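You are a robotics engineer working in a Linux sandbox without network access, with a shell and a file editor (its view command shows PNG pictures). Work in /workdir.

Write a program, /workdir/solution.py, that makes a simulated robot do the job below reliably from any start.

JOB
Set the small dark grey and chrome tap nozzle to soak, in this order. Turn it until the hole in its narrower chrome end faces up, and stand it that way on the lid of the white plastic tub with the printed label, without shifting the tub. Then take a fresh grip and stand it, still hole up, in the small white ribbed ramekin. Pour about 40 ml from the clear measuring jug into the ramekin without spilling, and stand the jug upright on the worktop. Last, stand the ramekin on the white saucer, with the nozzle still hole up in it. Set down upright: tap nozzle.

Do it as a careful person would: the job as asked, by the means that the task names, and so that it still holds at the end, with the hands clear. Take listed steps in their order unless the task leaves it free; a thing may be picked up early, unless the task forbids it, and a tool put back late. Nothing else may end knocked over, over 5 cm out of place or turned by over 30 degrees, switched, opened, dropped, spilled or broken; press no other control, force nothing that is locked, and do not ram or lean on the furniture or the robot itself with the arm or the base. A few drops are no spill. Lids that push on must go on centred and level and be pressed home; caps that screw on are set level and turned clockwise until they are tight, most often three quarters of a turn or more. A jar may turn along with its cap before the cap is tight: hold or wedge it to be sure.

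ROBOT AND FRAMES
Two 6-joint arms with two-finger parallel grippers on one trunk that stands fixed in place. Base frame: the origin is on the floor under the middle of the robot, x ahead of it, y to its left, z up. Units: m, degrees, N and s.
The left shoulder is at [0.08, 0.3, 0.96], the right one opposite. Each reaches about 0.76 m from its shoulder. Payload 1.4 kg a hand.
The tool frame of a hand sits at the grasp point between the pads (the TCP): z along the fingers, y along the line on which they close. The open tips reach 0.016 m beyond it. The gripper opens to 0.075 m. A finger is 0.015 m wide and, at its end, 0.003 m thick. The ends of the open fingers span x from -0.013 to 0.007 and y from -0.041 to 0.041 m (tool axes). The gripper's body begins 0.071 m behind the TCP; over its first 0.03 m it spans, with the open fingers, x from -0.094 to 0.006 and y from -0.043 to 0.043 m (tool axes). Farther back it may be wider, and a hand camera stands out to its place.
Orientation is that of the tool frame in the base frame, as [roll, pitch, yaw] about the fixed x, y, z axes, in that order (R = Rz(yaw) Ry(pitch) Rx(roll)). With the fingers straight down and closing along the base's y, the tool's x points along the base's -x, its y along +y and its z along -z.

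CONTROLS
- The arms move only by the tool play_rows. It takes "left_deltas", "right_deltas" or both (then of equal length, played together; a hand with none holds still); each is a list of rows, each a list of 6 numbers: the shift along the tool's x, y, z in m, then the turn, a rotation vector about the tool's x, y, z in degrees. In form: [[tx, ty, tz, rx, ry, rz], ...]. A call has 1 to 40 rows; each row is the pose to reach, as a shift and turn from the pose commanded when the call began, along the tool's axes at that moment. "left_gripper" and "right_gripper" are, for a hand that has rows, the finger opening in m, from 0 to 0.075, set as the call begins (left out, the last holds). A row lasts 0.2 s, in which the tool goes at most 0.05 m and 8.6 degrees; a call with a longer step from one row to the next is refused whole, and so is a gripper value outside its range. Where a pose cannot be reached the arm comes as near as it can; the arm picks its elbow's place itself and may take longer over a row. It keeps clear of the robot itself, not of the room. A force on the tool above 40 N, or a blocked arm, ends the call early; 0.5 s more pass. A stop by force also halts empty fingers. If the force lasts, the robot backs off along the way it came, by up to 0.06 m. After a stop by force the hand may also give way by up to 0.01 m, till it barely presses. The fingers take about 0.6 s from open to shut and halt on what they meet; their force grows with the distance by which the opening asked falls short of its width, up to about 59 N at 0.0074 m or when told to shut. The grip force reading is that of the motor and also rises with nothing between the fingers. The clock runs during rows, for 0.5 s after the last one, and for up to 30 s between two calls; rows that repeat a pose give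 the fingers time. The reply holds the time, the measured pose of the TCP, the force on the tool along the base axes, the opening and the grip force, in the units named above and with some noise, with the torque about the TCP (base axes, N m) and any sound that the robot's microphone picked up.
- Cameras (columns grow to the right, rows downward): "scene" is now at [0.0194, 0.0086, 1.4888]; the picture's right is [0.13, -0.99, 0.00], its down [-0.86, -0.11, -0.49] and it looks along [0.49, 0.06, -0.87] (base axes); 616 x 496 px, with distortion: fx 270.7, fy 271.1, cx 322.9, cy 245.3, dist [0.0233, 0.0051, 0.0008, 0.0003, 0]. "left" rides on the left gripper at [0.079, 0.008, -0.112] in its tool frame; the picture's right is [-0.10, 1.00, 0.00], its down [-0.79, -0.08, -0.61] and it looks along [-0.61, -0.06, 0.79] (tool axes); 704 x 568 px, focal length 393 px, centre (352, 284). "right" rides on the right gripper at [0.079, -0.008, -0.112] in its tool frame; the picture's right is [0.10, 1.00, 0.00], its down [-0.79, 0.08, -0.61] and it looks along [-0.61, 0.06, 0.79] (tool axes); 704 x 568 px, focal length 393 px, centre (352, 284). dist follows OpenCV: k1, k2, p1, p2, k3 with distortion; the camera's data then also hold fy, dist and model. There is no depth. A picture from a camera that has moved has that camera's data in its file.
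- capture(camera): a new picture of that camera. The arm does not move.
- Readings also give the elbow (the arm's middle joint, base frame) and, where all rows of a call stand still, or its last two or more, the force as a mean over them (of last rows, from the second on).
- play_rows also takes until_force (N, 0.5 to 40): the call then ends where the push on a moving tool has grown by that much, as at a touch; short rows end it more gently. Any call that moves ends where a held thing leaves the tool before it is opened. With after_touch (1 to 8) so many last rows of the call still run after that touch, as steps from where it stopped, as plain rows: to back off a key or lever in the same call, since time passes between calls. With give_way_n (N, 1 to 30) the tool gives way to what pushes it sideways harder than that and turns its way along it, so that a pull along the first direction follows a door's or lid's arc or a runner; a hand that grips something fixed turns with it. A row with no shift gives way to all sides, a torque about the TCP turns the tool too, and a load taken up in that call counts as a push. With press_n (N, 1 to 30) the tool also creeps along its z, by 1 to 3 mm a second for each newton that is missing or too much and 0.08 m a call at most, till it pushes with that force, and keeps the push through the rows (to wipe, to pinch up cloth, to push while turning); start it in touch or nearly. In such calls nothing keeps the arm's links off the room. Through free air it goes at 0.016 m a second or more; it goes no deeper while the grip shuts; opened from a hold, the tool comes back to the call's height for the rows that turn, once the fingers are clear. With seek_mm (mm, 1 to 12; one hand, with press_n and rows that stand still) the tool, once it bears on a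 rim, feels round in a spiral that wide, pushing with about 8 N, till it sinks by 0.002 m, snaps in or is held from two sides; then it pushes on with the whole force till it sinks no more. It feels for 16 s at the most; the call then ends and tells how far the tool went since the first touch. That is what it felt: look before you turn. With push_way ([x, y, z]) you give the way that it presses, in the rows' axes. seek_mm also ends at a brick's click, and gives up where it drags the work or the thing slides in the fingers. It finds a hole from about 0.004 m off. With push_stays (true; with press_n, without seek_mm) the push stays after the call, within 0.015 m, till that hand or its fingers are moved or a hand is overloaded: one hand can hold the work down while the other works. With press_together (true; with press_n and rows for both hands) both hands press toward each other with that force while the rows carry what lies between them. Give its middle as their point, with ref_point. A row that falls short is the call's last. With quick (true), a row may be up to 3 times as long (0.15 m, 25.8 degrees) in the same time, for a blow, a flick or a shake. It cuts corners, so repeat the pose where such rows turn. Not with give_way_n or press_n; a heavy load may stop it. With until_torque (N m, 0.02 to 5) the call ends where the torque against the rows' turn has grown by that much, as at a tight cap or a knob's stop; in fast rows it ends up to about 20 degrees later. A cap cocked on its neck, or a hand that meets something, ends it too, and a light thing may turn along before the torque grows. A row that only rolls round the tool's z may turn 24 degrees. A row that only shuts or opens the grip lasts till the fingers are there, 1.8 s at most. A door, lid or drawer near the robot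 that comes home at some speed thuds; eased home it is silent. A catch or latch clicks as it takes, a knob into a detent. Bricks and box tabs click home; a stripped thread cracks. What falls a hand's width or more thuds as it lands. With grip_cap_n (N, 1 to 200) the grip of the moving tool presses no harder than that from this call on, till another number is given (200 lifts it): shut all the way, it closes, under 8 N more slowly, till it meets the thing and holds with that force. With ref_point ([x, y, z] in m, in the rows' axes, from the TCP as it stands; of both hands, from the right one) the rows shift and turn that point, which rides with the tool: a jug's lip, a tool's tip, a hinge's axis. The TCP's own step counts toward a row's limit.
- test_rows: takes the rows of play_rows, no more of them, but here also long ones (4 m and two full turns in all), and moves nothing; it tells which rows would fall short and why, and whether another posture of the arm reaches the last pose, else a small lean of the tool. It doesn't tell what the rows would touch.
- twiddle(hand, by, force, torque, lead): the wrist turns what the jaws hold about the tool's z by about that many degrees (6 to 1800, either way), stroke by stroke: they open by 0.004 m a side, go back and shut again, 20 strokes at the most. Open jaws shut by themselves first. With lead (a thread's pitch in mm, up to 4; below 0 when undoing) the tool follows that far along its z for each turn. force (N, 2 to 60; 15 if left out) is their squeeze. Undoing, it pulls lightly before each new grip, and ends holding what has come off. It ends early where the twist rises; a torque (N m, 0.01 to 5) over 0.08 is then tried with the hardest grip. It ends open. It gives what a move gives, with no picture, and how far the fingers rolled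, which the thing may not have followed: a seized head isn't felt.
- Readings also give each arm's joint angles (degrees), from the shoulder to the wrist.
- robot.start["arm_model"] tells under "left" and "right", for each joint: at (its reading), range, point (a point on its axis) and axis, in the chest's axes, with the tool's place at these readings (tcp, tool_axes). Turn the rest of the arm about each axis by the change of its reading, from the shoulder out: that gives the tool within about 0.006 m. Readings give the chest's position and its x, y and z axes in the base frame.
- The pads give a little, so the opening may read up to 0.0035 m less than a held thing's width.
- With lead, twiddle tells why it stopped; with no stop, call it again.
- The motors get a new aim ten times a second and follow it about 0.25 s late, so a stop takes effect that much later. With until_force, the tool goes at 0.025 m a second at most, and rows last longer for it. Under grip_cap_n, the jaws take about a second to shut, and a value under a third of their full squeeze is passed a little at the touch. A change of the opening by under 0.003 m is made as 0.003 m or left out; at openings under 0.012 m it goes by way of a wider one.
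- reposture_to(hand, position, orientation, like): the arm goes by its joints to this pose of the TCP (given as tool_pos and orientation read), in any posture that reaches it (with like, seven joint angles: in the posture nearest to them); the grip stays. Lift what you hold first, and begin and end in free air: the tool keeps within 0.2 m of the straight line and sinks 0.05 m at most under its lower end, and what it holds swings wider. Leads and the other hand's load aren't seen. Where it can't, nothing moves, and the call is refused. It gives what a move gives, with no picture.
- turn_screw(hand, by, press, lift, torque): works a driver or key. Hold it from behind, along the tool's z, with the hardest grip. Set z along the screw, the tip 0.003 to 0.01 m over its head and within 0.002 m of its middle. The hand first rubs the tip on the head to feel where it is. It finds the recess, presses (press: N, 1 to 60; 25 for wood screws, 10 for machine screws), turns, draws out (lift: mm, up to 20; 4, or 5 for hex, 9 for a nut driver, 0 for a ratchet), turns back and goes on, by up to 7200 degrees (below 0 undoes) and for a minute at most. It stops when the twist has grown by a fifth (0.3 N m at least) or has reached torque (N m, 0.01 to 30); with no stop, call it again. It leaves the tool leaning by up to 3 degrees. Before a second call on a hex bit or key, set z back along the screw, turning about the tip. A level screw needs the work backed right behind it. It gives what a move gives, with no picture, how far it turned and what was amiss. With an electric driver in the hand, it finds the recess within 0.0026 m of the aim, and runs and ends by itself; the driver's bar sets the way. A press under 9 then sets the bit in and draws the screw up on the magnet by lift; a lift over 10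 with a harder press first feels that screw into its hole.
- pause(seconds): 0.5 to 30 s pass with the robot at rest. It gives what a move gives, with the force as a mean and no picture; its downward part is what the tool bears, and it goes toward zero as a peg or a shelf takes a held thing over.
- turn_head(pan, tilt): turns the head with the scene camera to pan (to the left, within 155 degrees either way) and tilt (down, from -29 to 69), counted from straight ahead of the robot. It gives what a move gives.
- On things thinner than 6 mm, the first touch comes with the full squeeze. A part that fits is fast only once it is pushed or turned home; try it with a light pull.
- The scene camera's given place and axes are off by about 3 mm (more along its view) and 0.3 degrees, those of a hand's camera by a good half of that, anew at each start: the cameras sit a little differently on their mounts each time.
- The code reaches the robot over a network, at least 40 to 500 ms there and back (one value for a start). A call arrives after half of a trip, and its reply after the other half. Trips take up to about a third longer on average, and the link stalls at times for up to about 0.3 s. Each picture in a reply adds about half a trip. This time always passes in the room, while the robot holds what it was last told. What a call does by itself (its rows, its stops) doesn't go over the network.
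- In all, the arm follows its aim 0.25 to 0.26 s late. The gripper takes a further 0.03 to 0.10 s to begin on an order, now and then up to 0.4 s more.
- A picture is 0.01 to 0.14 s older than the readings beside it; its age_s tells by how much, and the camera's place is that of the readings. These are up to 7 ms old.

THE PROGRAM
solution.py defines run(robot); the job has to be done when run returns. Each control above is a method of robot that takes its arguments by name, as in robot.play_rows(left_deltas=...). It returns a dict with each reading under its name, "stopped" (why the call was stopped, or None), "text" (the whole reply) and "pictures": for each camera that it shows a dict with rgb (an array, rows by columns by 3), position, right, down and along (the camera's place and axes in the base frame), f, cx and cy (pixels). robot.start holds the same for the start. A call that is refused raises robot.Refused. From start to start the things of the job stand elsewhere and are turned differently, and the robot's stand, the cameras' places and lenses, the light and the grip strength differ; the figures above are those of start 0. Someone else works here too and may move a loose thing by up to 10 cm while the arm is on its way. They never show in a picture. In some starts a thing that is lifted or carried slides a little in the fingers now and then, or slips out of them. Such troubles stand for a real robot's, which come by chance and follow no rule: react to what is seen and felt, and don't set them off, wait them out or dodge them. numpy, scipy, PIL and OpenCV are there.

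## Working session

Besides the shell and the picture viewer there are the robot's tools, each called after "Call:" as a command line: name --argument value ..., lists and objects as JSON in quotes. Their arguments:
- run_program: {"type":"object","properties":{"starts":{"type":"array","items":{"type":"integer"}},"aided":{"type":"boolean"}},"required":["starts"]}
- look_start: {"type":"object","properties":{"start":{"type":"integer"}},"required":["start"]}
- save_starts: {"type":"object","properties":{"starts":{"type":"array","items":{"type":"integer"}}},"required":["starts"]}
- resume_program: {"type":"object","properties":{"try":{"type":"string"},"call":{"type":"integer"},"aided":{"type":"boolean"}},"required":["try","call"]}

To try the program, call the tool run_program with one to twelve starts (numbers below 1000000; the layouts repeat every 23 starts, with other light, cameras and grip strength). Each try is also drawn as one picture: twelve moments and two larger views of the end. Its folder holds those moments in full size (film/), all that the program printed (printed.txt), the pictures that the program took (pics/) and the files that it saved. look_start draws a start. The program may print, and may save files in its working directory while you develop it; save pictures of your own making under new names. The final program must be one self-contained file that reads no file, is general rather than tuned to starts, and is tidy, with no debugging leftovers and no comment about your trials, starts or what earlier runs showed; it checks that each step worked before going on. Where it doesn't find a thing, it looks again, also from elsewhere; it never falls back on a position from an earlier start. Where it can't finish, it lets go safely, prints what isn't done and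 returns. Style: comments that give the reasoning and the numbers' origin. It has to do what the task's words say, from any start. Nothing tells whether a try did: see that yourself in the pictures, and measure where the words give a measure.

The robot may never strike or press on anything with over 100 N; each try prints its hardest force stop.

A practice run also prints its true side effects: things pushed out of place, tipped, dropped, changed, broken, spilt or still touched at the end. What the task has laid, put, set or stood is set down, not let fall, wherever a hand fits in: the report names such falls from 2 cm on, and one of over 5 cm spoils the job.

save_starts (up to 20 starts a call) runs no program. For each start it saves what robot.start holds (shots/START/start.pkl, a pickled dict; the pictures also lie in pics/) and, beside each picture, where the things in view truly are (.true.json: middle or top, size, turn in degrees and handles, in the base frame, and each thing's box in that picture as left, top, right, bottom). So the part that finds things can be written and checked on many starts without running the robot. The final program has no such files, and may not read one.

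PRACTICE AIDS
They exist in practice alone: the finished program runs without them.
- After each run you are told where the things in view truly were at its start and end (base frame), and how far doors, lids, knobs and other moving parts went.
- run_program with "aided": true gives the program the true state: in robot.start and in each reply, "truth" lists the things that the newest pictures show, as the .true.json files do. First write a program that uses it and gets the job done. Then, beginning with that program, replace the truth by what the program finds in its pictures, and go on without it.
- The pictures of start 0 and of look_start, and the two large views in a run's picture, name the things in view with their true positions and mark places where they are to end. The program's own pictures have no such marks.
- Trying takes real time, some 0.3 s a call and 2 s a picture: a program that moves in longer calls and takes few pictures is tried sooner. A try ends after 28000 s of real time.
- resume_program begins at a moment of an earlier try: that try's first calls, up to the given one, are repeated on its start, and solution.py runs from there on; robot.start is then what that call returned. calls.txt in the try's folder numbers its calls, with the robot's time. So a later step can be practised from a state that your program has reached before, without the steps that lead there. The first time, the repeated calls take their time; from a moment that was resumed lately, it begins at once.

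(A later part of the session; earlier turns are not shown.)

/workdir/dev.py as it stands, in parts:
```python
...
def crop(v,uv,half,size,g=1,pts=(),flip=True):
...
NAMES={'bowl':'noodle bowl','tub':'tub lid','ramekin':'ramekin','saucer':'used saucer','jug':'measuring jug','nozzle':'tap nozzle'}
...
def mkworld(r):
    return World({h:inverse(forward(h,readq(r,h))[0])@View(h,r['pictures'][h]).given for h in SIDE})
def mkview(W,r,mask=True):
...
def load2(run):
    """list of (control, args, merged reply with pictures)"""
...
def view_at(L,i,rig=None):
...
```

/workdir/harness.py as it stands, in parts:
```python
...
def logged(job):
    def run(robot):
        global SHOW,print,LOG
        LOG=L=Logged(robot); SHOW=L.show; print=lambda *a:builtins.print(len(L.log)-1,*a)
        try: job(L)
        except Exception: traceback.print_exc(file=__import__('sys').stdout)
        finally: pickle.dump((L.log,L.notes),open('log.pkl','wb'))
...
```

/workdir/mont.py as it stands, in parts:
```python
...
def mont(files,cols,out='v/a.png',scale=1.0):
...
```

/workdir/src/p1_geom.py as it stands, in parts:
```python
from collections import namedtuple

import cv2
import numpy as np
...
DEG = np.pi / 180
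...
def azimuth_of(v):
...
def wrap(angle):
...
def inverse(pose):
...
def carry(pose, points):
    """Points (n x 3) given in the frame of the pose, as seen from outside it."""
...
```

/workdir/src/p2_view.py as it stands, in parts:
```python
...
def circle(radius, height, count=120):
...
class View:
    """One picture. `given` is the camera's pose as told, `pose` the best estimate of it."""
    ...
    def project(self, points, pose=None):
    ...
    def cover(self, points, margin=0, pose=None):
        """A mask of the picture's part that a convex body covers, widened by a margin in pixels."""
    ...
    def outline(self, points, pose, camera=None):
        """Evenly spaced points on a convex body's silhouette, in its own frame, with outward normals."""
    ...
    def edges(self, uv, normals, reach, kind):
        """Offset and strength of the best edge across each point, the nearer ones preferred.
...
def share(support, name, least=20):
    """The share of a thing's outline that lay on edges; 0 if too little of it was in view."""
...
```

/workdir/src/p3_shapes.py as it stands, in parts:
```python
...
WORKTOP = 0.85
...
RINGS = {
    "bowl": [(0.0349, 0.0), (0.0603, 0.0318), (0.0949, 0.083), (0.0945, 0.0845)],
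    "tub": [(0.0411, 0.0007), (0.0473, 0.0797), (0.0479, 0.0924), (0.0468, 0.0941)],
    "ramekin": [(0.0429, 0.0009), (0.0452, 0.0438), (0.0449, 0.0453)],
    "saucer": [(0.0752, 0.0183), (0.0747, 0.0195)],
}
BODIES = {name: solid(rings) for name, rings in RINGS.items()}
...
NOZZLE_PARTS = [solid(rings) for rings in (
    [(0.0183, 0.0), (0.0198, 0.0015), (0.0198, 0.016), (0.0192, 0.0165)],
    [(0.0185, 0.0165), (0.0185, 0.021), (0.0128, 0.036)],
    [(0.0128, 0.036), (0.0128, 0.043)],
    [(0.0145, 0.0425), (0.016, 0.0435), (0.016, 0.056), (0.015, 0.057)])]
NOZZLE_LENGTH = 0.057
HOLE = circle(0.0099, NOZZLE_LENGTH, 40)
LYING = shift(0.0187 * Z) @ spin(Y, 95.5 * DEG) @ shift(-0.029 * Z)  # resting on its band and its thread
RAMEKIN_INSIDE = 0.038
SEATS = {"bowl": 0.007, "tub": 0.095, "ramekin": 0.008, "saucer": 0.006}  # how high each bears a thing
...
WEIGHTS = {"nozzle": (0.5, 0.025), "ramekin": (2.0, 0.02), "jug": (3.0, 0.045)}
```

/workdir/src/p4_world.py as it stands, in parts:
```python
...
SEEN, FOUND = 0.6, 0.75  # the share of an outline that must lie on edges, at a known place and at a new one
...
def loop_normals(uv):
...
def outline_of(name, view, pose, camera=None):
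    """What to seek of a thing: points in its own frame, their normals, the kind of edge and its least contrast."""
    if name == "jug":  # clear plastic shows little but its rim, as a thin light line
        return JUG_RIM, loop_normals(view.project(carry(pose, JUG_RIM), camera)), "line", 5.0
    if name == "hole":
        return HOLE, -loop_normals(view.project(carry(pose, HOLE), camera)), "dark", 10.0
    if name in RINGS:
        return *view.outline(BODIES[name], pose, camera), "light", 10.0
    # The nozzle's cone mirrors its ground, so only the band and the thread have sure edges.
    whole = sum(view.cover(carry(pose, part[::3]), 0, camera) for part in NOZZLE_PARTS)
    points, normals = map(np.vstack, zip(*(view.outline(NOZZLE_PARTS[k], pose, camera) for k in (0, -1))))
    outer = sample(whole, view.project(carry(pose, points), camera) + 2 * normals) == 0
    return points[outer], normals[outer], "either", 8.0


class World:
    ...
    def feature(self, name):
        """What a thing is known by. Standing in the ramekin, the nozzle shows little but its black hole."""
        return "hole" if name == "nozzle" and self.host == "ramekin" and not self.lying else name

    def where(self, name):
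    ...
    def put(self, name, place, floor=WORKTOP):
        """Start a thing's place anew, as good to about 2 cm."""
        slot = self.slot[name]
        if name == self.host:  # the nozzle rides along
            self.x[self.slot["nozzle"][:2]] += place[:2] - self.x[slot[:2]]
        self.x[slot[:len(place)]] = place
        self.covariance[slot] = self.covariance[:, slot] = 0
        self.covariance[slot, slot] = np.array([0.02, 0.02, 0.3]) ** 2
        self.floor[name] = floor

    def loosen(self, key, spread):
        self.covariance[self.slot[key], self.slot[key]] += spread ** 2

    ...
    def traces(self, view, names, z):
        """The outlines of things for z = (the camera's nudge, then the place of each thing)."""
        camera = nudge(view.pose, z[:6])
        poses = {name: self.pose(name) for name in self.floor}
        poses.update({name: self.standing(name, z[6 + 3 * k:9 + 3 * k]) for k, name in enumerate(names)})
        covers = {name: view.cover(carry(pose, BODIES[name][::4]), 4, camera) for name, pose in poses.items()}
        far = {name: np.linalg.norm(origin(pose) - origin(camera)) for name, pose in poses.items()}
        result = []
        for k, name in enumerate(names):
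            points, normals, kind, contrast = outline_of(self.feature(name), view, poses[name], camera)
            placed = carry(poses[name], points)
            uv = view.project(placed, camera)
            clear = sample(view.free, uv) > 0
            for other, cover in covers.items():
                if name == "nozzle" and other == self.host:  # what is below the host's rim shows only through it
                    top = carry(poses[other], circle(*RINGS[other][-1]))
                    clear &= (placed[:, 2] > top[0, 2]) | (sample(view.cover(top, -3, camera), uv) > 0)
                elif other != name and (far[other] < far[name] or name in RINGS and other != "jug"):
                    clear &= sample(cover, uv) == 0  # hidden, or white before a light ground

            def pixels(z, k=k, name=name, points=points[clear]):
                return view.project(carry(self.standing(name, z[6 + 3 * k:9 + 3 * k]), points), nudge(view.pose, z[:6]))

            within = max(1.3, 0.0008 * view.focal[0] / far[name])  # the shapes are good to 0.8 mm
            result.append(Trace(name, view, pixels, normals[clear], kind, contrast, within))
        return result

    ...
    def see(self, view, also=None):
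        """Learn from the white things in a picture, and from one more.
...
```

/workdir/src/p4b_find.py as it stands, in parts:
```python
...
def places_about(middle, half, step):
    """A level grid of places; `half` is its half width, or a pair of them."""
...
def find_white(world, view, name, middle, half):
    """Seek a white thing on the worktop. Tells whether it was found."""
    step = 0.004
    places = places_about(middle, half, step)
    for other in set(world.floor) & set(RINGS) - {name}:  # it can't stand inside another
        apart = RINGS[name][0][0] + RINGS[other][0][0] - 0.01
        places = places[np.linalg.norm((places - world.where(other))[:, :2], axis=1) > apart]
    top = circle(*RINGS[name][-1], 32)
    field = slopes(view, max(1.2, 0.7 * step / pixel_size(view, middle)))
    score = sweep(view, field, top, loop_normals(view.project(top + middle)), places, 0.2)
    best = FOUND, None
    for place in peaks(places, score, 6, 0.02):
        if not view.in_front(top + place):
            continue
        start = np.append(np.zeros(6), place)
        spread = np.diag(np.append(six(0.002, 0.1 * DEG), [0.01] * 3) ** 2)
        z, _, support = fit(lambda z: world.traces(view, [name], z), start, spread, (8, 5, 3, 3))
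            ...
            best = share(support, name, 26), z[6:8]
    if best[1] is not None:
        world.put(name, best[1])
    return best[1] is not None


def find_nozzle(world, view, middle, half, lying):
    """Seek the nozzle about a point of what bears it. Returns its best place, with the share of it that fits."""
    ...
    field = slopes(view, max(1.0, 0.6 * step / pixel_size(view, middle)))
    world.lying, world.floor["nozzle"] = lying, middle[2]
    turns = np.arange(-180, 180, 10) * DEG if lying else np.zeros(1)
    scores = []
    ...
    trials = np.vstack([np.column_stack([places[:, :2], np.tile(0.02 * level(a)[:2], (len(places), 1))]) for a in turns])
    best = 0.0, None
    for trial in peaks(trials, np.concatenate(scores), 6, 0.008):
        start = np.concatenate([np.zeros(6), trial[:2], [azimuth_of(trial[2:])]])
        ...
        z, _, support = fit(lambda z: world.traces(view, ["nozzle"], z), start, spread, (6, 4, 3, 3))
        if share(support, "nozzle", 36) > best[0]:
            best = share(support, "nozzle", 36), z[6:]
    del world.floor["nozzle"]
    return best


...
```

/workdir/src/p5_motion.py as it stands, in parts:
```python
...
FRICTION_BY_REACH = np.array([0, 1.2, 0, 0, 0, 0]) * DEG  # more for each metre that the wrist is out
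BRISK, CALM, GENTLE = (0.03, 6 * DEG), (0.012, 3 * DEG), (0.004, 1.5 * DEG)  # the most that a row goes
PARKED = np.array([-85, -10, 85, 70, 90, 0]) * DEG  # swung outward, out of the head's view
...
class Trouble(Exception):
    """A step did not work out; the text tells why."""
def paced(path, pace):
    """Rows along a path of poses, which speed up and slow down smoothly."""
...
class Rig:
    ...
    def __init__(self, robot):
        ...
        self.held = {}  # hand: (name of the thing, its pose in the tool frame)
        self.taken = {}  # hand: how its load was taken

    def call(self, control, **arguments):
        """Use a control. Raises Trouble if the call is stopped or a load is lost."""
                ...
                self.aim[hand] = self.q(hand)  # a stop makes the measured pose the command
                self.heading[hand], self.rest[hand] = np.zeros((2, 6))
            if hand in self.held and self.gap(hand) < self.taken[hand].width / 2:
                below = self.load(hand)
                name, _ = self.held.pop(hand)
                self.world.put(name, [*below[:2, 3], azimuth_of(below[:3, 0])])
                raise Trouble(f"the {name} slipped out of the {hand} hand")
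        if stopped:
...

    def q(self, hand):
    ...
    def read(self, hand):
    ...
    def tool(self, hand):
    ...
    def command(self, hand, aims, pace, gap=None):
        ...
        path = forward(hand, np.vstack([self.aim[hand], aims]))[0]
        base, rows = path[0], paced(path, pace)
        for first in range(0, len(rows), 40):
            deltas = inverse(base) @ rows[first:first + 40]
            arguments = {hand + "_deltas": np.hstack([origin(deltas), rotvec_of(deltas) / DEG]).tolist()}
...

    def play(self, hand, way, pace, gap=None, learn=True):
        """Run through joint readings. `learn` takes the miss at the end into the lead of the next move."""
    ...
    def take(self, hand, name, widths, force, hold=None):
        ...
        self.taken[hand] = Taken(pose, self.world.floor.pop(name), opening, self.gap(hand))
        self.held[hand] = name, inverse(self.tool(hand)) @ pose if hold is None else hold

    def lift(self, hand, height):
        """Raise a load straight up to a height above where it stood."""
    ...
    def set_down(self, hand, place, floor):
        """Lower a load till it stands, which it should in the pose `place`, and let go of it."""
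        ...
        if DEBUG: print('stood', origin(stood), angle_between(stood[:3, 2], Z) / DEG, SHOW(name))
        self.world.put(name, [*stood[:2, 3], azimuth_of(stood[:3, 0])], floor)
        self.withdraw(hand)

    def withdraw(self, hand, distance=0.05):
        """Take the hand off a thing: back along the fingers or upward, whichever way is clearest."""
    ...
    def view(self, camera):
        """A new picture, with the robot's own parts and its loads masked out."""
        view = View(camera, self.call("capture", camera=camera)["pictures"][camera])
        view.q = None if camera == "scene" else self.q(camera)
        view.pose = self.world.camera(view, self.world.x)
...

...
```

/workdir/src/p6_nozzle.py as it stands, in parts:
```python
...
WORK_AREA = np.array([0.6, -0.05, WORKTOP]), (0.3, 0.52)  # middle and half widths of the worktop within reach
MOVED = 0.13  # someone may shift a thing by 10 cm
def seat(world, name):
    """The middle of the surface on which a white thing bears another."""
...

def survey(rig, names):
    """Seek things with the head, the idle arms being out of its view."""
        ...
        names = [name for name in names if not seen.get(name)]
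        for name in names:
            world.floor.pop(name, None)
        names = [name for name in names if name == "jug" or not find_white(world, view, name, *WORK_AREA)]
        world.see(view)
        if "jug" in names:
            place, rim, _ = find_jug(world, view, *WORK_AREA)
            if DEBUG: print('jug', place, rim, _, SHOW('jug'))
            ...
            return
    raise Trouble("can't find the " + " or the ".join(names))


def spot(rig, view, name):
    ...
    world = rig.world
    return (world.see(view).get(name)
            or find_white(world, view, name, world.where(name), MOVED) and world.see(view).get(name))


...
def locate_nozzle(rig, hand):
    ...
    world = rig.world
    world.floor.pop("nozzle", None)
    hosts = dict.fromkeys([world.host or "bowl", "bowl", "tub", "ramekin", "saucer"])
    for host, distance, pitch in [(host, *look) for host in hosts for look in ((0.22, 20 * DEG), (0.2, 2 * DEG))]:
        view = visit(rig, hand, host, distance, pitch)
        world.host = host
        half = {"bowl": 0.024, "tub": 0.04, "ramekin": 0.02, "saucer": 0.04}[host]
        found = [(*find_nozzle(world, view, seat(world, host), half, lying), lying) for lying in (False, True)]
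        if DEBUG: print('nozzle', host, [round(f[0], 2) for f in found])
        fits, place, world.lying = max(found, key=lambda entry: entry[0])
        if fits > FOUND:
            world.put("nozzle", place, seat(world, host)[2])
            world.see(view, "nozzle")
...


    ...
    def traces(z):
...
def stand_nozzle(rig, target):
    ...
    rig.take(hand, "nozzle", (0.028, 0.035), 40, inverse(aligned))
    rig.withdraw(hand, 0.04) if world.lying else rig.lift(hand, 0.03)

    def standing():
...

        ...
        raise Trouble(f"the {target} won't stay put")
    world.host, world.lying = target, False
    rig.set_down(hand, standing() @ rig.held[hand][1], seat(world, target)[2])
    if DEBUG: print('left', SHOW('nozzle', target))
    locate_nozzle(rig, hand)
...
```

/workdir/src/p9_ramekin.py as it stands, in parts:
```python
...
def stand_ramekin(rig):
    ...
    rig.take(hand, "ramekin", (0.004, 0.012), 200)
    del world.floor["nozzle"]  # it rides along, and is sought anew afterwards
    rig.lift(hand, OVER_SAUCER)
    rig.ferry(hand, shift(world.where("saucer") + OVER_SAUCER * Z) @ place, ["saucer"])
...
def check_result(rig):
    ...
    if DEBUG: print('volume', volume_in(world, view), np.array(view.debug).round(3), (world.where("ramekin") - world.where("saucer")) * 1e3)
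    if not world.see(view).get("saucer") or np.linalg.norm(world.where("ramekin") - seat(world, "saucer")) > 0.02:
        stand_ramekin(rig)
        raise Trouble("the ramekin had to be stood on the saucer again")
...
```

View /workdir/v/a.png

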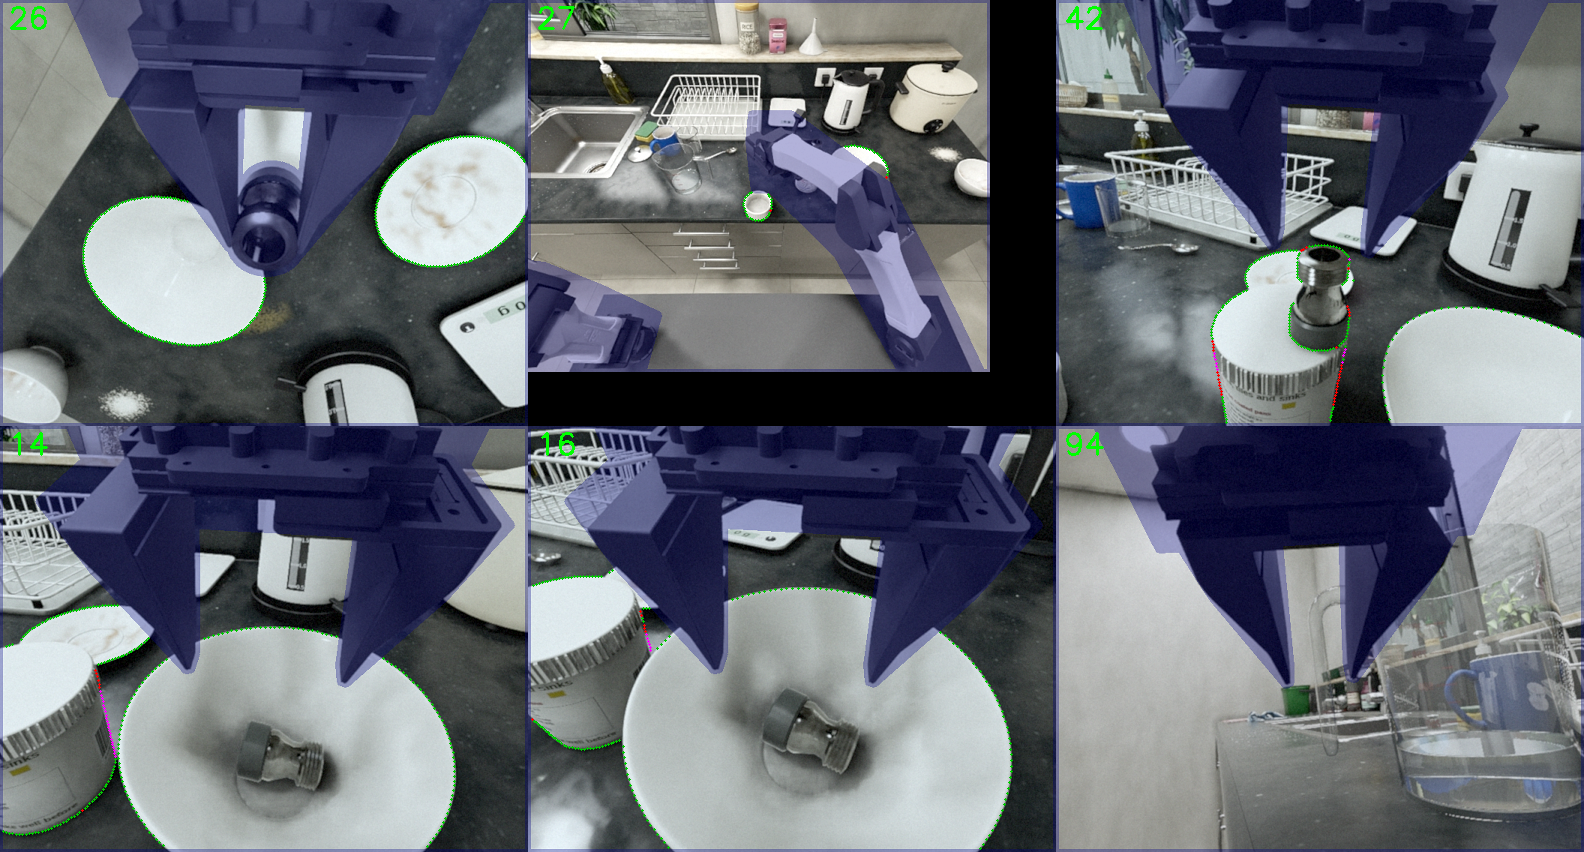

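```bash
cd /workdir && cat > t49.py <<'E'
from dev import *
import re
# all logged locate_nozzle views
ims=[]
for run in sorted(glob.glob('runs/0*')):
    run=run[5:]
    try: txt=open(f'runs/{run}/printed.txt').read()
    except: continue
    hits=re.findall(r'^(\d+) nozzle (bowl|tub|ramekin|saucer) ',txt,re.M)
    if not hits: continue
    L,_=load2(run)
    for i,host in hits:
        i=int(i)
        if L[i][0]!='capture' or not L[i][2]['pictures'][L[i][1]['camera']]['file']: continue
        rig,v=view_at(L,i); W=rig.world; W.floor.pop('nozzle',None); W.see(v); W.host=host
        half={"bowl": 0.024, "tub": 0.04, "ramekin": 0.02, "saucer": 0.04}[host]; out=[]
        for lying in (False,True):
            f,p=find_nozzle(W,v,seat(W,host),half,lying); W.floor['nozzle']=seat(W,host)[2]
            pose=W.standing('nozzle',p); m=v.cover(carry(pose,NOZZLE_PARTS[0]),-2)&v.free; hm=v.cover(carry(W.pose(host),circle(*RINGS[host][-1])),-3)&v.free
            out.append((round(f,2),round(float(np.median(v.grey[m>0])/np.percentile(v.grey[hm>0],75)),2)))
            if lying and host=='bowl':
                t=W.traces(v,['nozzle'],np.r_[np.zeros(6),p])[0]; uv=t.pixels(np.r_[np.zeros(6),p]); off,st=v.edges(uv,t.normals,3,t.kind); ok=(st>t.contrast)&(abs(off)<t.within)
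                ims.append(crop(v,v.project(carry(pose,[.029*Z]))[0],70,350,1,[uv[ok],uv[~ok&(st>t.contrast)],uv[st<=t.contrast]]))
            del W.floor['nozzle']
        print(run,i,host,out)
mont(ims,4)
E
python3 t49.py
```

```text
008_start0 14 bowl [(0.32, 0.42), (0.84, 0.27)]
008_start21 14 bowl [(0.33, 0.22), (0.81, 0.22)]
008_start21 45 tub [(0.92, 0.19), (0.59, 0.19)]
008_start21 68 ramekin [(1.0, 0.51), (0.59, 0.5)]
010_start0 14 bowl [(0.28, 0.46), (0.88, 0.27)]
010_start0 25 bowl [(0.32, 0.39), (0.88, 0.27)]
010_start0 35 bowl [(0.37, 0.44), (0.83, 0.27)]
010_start0 46 bowl [(0.32, 0.48), (0.81, 0.27)]
010_start0 51 bowl [(0.37, 0.46), (0.88, 0.27)]
010_start0 56 bowl [(0.35, 0.42), (0.78, 0.26)]
010_start0 59 bowl [(0.37, 0.4), (0.82, 0.27)]
010_start1 14 bowl [(0.38, 0.52), (0.75, 0.26)]
010_start1 25 bowl [(0.36, 0.46), (0.82, 0.26)]
010_start1 52 tub [(0.89, 0.24), (0.63, 0.7)]
010_start1 78 ramekin [(1.0, 0.48), (0.51, 0.99)]
010_start1 80 bowl [(0.24, 0.88), (0.29, 0.89)]
010_start1 82 tub [(0.26, 0.99), (0.44, 1.04)]
010_start1 84 saucer [(0.38, 0.95), (0.39, 0.95)]
011_start0 14 bowl [(0.37, 0.43), (0.84, 0.27)]
011_start0 41 tub [(0.87, 0.24), (0.59, 0.19)]
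011_start6 14 bowl [(0.3, 0.34), (0.88, 0.25)]
011_start6 41 tub [(0.99, 0.22), (0.52, 0.23)]
012_start0 14 bowl [(0.35, 0.54), (0.88, 0.27)]
012_start0 40 tub [(1.0, 0.22), (0.57, 0.23)]
012_start6 14 bowl [(0.33, 0.28), (0.85, 0.25)]
012_start6 39 tub [(0.96, 0.22), (0.53, 0.22)]
017_start17 14 bowl [(0.29, 0.45), (0.74, 0.26)]
017_start17 16 bowl [(0.35, 0.45), (0.77, 0.27)]
017_start17 36 tub [(0.85, 0.22), (0.58, 0.24)]
017_start17 40 tub [(0.85, 0.23), (0.54, 0.22)]
017_start17 60 ramekin [(1.0, 0.5), (0.65, 0.52)]
017_start17 62 ramekin [(1.0, 0.5), (0.55, 0.5)]
017_start17 165 ramekin [(1.0, 0.48), (0.59, 0.56)]
```

View /workdir/v/a.png

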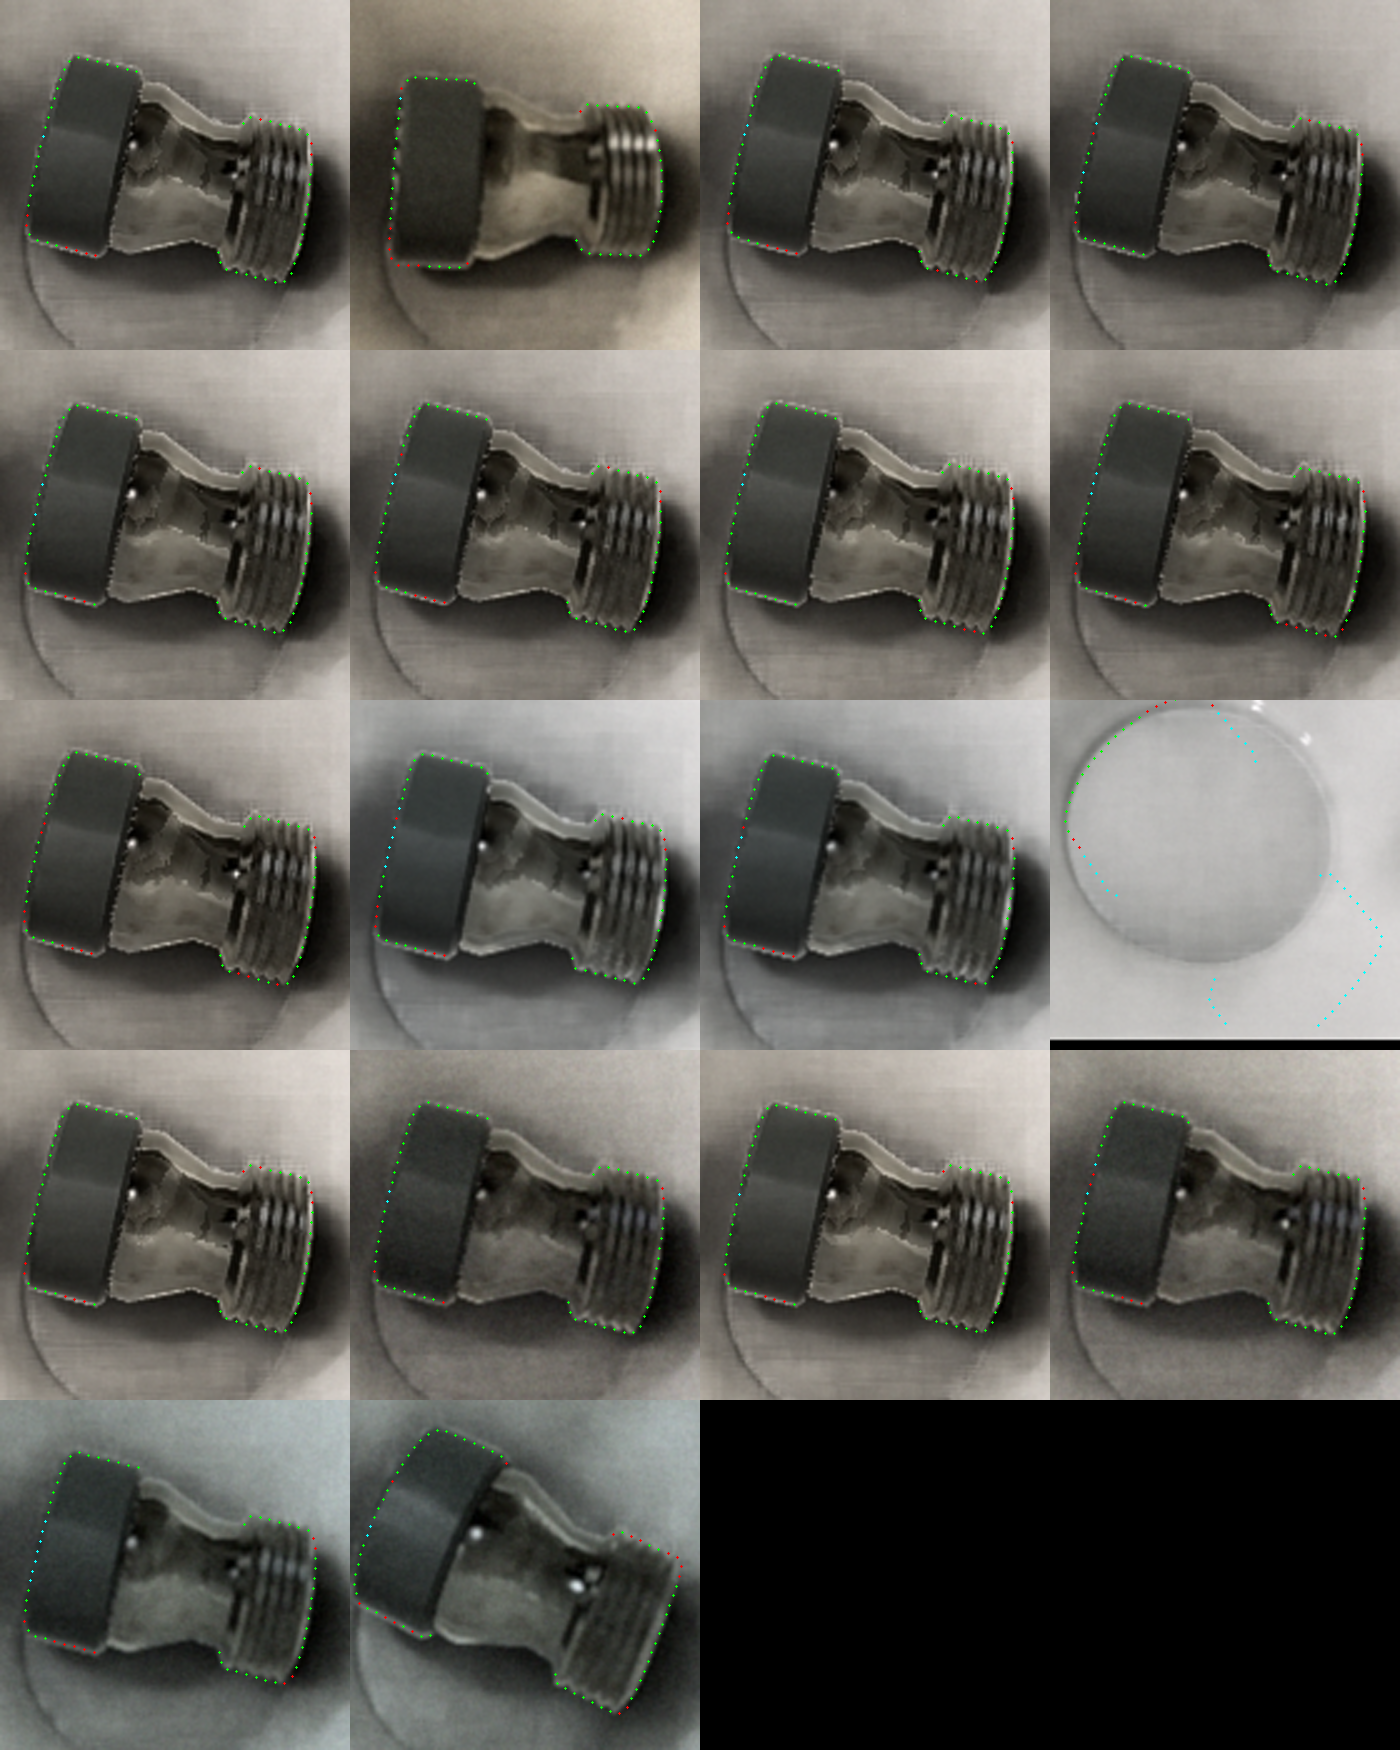

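```bash
cd /workdir && cp -r src bak/src2 && python3 - <<'E'
import re
def sub(f,a,b,n=1):
    s=open(f).read(); assert s.count(a)>=1,(f,a); assert n==0 or s.count(a)==n,(f,a,s.count(a)); open(f,'w').write(s.replace(a,b))
W='src/p4_world.py'; F='src/p4b_find.py'; M='src/p5_motion.py'; N='src/p6_nozzle.py'; R='src/p9_ramekin.py'
# outlines
sub(W,'''    if name == "hole":
        return HOLE, -loop_normals(view.project(carry(pose, HOLE), camera)), "dark", 10.0
    if name in RINGS:
        return *view.outline(BODIES[name], pose, camera), "light", 10.0
''','''    if name in LOOPS:
        loop, kind = LOOPS[name]
        return loop, -loop_normals(view.project(carry(pose, loop), camera)), kind, 8.0
    if name in RINGS:
        points, normals = view.outline(BODIES[name], pose, camera)
        real = (np.abs(points[:, 2] - 0.06) > 0.019) | (name != "tub")  # the hull bridges the lid's overhang
        return points[real], normals[real], "light", 10.0
''')
sub('src/p3_shapes.py','''HOLE = circle(0.0099, NOZZLE_LENGTH, 40)
''','''LOOPS = {"hole": (circle(0.0099, NOZZLE_LENGTH, 40), "dark"), "rim": (circle(0.0452, 0.0445, 60), "light")}
''')
sub(W,'''        """What a thing is known by. Standing in the ramekin, the nozzle shows little but its black hole."""
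        return "hole" if name == "nozzle" and self.host == "ramekin" and not self.lying else name
''','''        """What a thing is known by."""
        if name == "nozzle" and self.host == "ramekin" and not self.lying:
            return "hole"  # the ramekin's wall hides most of the rest
        if name == "ramekin" and self.floor.get(name, WORKTOP) > WORKTOP:
            return "rim"  # white on the white saucer, only this stands out
        return name
''')
sub(W,'''            self.x[self.slot["nozzle"][:2]] += place[:2] - self.x[slot[:2]]
''','''            self.x[self.slot["nozzle"][:2]] += place[:2] - self.x[slot[:2]]
            self.floor["nozzle"] = floor + SEATS[name]
''')
sub(W,'''                elif other != name and (far[other] < far[name] or name in RINGS and other != "jug"):
''','''                elif other == name or (self.feature(name), other) == ("rim", "saucer"):
                    continue
                elif far[other] < far[name] or name in RINGS and other != "jug":
''')
# finding
sub(F,'''    """Seek a white thing on the worktop. Tells whether it was found."""
    step = 0.004
    places = places_about(middle, half, step)
    for other in set(world.floor) & set(RINGS) - {name}:  # it can't stand inside another
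        apart = RINGS[name][0][0] + RINGS[other][0][0] - 0.01
        places = places[np.linalg.norm((places - world.where(other))[:, :2], axis=1) > apart]
''','''    """Seek a white thing about a point, and at that point's height. Tells whether it was found."""
    step = 0.004
    places = places_about(middle, half, step)
    for other in set(world.floor) & set(RINGS) - {name}:
        if world.floor[other] == middle[2]:  # it can't stand inside another
            apart = RINGS[name][0][0] + RINGS[other][0][0] - 0.01
            places = places[np.linalg.norm(places - world.where(other), axis=1) > apart]
    world = world.supposing(name, middle[2])
''')
sub(F,'''    if best[1] is not None:
        world.put(name, best[1])
    return best[1] is not None
''','''    return best[1]
''')
sub(F,'''at that point's height. Tells whether it was found."""''','''at that point's height. Returns its place, or None."""''')
sub(F,'''    world.lying, world.floor["nozzle"] = lying, middle[2]
''','''    world = world.supposing("nozzle", middle[2], host=host, lying=lying)
''')
sub(F,'def find_nozzle(world, view, middle, half, lying):','def find_nozzle(world, view, host, middle, half, lying):')
sub(F,'''        if share(support, "nozzle", 36) > best[0]:
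            best = share(support, "nozzle", 36), z[6:]
    del world.floor["nozzle"]
''','''        # The lines of an empty white vessel may fit as well, but the nozzle is under half as bright.
        part = LOOPS["hole"][0] if world.feature("nozzle") == "hole" else BODIES["nozzle"][::4]
        inside = view.grey[view.cover(carry(world.standing("nozzle", z[6:]), part)) & view.free > 0]
        if share(support, "nozzle", 36) > best[0] and np.mean(inside < 0.7 * white) > 0.5:
            best = share(support, "nozzle", 36), z[6:]
''')
sub(F,'''    best = 0.0, None
    for trial in''','''    best, white = (0.0, None), np.percentile(view.grey[view.free > 0], 95)
    for trial in''')
sub(W,'''    def loosen(self, key, spread):''','''    def supposing(self, name, floor, **facts):
        """A copy in which a thing stands at the given height, for trying places out."""
        other = copy(self)
        vars(other).update(facts, floor={**self.floor, name: floor})
        return other

    def loosen(self, key, spread):''')
sub('src/p1_geom.py','from collections import namedtuple\n','from collections import namedtuple\nfrom copy import copy\n')
# motion
sub(M,'''        self.taken = {}  # hand: how its load was taken
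''','''        self.taken = {}  # hand: how its load was taken
        self.swaying = False  # whether an arm has just made more than a gentle move
''')
sub(M,'''        base, rows = path[0], paced(path, pace)
''','''        base, rows = path[0], paced(path, pace)
        self.swaying = pace != GENTLE
''')
sub(M,'''        view = View(camera, self.call("capture", camera=camera)["pictures"][camera])
''','''        if self.swaying and camera != "scene":  # by up to 15 mm, which dies away in 0.6 s
            self.swaying = False
            self.call("pause", seconds=0.7)
        view = View(camera, self.call("capture", camera=camera)["pictures"][camera])
''')
sub(M,'''        self.held[hand] = name, inverse(self.tool(hand)) @ pose if hold is None else hold
''','''        self.held[hand] = name, inverse(self.tool(hand)) @ pose if hold is None else hold
        self.world.loosen((hand, "joints"), FLEX * WEIGHTS[name][0])
''')
sub(M,'''        self.heading[hand], self.rest[hand] = np.zeros((2, 6))
        self.play(hand, self.q(hand)[None], GENTLE, learn=False)
''','''        self.heading[hand], self.rest[hand] = np.zeros((2, 6))
        self.world.loosen((hand, "joints"), FLEX * WEIGHTS[name][0])
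        self.play(hand, self.q(hand)[None], GENTLE, learn=False)
''')
sub(M,'''BRISK, CALM''','''FLEX = 0.12 * DEG  # how much each newton of load may bend an arm without the readings telling
BRISK, CALM''')
# keeping track
sub(N,'''def survey(rig, names):''','''def seek(world, view, name, middle, half):
    """Take a white thing's place from a picture. Tells whether it was found."""
    place = find_white(world, view, name, middle, half)
    if place is not None:
        world.put(name, place, middle[2])
    return place is not None


def survey(rig, names):''')
sub(N,'not find_white(world, view, name, *WORK_AREA)]','not seek(world, view, name, *WORK_AREA)]')
sub(N,'''    raise Trouble("can't find the " + " or the ".join(names))
''','''    if names != ["ramekin"] or "saucer" not in world.floor:
        raise Trouble("can't find the " + " or the ".join(names))
    world.put("ramekin", world.where("saucer")[:2], seat(world, "saucer")[2])  # there it shows only from close by
''')
sub(N,'''    return (world.see(view).get(name)
            or find_white(world, view, name, world.where(name), MOVED) and world.see(view).get(name))
''','''    if world.see(view).get(name):
        return True
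    regions = [(world.where(name) * [1, 1, 0] + WORKTOP * Z, MOVED)]
    if name == "ramekin" and "saucer" in world.floor:
        regions.append((seat(world, "saucer"), 0.03))
    return any(seek(world, view, name, *region) and world.see(view).get(name) for region in regions)
''')
sub(N,'''    world.floor.pop("nozzle", None)
    hosts = dict.fromkeys([world.host or "bowl", "bowl", "tub", "ramekin", "saucer"])
''','''    last = world.where("nozzle" if "nozzle" in world.floor else "bowl")
    hosts = sorted(RINGS, key=lambda name: np.linalg.norm(seat(world, name) - last))
''')
sub(N,'''        world.host = host
        half''','''        half''')
sub(N,'find_nozzle(world, view, seat(world, host), half, lying), lying)','find_nozzle(world, view, host, seat(world, host), half, lying), lying)')
sub(N,'''        fits, place, world.lying = max(found, key=lambda entry: entry[0])
        if fits > FOUND:
''','''        fits, place, lying = max(found, key=lambda entry: entry[0])
        if fits > 0.67:  # right fits reach 0.74 and more, those in the wrong attitude 0.65 at most
            world.host, world.lying = host, lying
''')
sub(N,'''    rig.withdraw(hand, 0.04) if''','''    world.host = None
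    rig.withdraw(hand, 0.04) if''')
sub(N,'''    world.host, world.lying = target, False
    rig.set_down(hand, standing() @ rig.held[hand][1], seat(world, target)[2])
''','''    rig.set_down(hand, standing() @ rig.held[hand][1], seat(world, target)[2])
''')
sub(M,'''        self.world.put(name, [*stood[:2, 3], azimuth_of(stood[:3, 0])], floor)
''','''        self.world.leave(name, stood, floor)
''')
sub(M,'''                self.world.put(name, [*below[:2, 3], azimuth_of(below[:3, 0])])
''','''                self.world.leave(name, below, WORKTOP)
''')
sub(W,'''    def supposing(self''','''    def leave(self, name, pose, floor):
        """A thing has left the hand in this pose."""
        if name == "nozzle":
            self.lying = pose[2, 2] < 0.7
            pose = pose @ inverse(LYING) if self.lying else pose
        self.put(name, [*pose[:2, 3], azimuth_of(pose[:3, 0])], floor)

    def supposing(self''')
sub(R,'''    del world.floor["nozzle"]  # it rides along, and is sought anew afterwards
''','''    del world.floor["nozzle"]  # it rides along
''')
E
sed -i 's/find_nozzle(W,v,seat(W,host),half,lying)/find_nozzle(W,v,host,seat(W,host),half,lying)/; s/W.floor\[.nozzle.\]=seat(W,host)\[2\]$/W.floor["nozzle"]=seat(W,host)[2]; W.lying=lying\n            if p is None: out.append(None); del W.floor["nozzle"]; continue/' t49.py; python3 t49.py | tail -22; python3 tv.py 3 0.6 017_start17:42:nozzle 017_start17:14 018_start17:197:nozzle
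```

```text
010_start1 14 bowl [(0.38, 0.52), (0.75, 0.26)]
010_start1 25 bowl [(0.34, 0.46), (0.82, 0.26)]
010_start1 52 tub [(0.89, 0.24), (0.6, 0.2)]
010_start1 78 ramekin [(1.0, 0.48), (0.61, 0.57)]
010_start1 80 bowl [None, None]
010_start1 82 tub [(0.16, 0.93), None]
010_start1 84 saucer [None, None]
011_start0 14 bowl [(0.37, 0.43), (0.84, 0.27)]
011_start0 41 tub [(0.87, 0.24), (0.61, 0.18)]
011_start6 14 bowl [(0.3, 0.34), (0.88, 0.25)]
011_start6 41 tub [(0.99, 0.22), (0.52, 0.22)]
012_start0 14 bowl [(0.35, 0.54), (0.88, 0.27)]
012_start0 40 tub [(0.99, 0.22), (0.56, 0.23)]
012_start6 14 bowl [(0.33, 0.28), (0.85, 0.25)]
012_start6 39 tub [(0.96, 0.22), (0.56, 0.22)]
017_start17 14 bowl [(0.34, 0.45), (0.74, 0.26)]
017_start17 16 bowl [(0.33, 0.45), (0.77, 0.27)]
017_start17 36 tub [(0.82, 0.22), (0.61, 0.24)]
017_start17 40 tub [(0.83, 0.23), (0.51, 0.22)]
017_start17 60 ramekin [(1.0, 0.5), (0.65, 0.52)]
017_start17 62 ramekin [(1.0, 0.5), (0.55, 0.5)]
017_start17 165 ramekin [(1.0, 0.48), (0.59, 0.56)]
017_start17:42:nozzle {'bowl': True, 'saucer': True, 'tub': True, 'nozzle': True} {'bowl': (39, 39), 'saucer': (26, 26), 'tub': (52, 39), 'nozzle': (82, 73)}
017_start17:14 {'bowl': True, 'saucer': True, 'tub': False} {'bowl': (122, 122), 'saucer': (56, 56), 'tub': (66, 48)}
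018_start17:197:nozzle {'saucer': True, 'ramekin': True} {'saucer': (64, 61), 'ramekin': (60, 52)}
```

```bash
cd /workdir && cat > ed.py <<'E'
def sub(f,a,b,n=1):
    f={'G':'src/p1_geom.py','V':'src/p2_view.py','S':'src/p3_shapes.py','W':'src/p4_world.py','F':'src/p4b_find.py','M':'src/p5_motion.py','N':'src/p6_nozzle.py','J':'src/p7_jug.py','P':'src/p8_pour.py','R':'src/p9_ramekin.py'}.get(f,f)
    s=open(f).read(); assert s.count(a)>=1,(f,a); assert n==0 or s.count(a)==n,(f,a,s.count(a)); open(f,'w').write(s.replace(a,b))
E
python3 - <<'E'
from ed import sub
sub('N','''        for name in names:
            world.floor.pop(name, None)
''','''        for name in names:
            world.floor.pop(name, None)
        for name in set(seen) - set(names):
            if not seen[name]:  # not asked for, but it seems to have been moved
                seek(world, view, name, world.where(name), MOVED)
''')
sub('R','''    if not world.see(view).get("saucer") or np.linalg.norm(world.where("ramekin") - seat(world, "saucer")) > 0.02:
''','''    if world.feature("ramekin") != "rim" or np.linalg.norm(world.where("ramekin") - seat(world, "saucer")) > 0.02:
''')
sub('harness.py',"print=lambda *a:builtins.print(len(L.log)-1,*a)","dbg=open('dbg.txt','w')\n        def print(*a):\n            builtins.print(len(L.log)-1,*a,file=dbg,flush=True)\n            if str(a[0])[:4] in('Trou','Done','Not ','pour','!'): builtins.print(len(L.log)-1,*a)")
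E
cat > ev.py <<'E'
# ev.py run... : moves of things while not held, and slides in the hand
from dev import *
for run in sys.argv[1:]:
  for d in sorted(glob.glob(f'runs/{run}*')):
    L,_=load2(d[5:]); last={}; out=[]
    for i,(n,kw,r) in enumerate(L):
        if not r.get('state'): continue
        st=pickle.loads(r['state']); held={v[0] for v in st['held'].values()}
        if 'ramekin' in held: held.add('nozzle')
        for t in r.get('truth',[]):
            if 'centre' not in t or t['name'] in('tub lid',): continue
            k={v:k for k,v in NAMES.items()}.get(t['name'],t['name']); c=np.array(t['centre'])
            if k in last and k not in held and last[k][3] not in ('held',):
                dd=c-last[k][0]; dy=wrap((t.get('yaw',0)-last[k][1])*DEG)/DEG
                if np.linalg.norm(dd)>.0035 or abs(dy)>8: out.append(f"  {last[k][2]}->{i} {n[:4]} {'L' if 'left_deltas' in kw else 'R'} {k} {(dd*1e3).round().astype(int)} y{dy:.0f} t{t.get('tilt')} grip {kw.get('right_gripper',kw.get('left_gripper'))}")
            last[k]=c,t.get('yaw',0),i,'held' if k in held else ''
        if r.get('stopped') and n!='capture' and (i==0 or L[i-1][2].get('stopped')!=r['stopped']): out.append(f"  {i} stopped {r['stopped']}")
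    print(d[5:]); print('\n'.join(out))
E
python3 ev.py 017; cat src/p*.py harness.py e0.py > solution.py
```

```text
017_start17
  34->35 play R nozzle [  3 -26   0] y-27 t0 grip 0.075
  84->85 play L jug [-2 -2 -3] y0 t0 grip 0.0262
  171->172 play R nozzle [-4 -3  0] y-13 t1 grip 0.0
```

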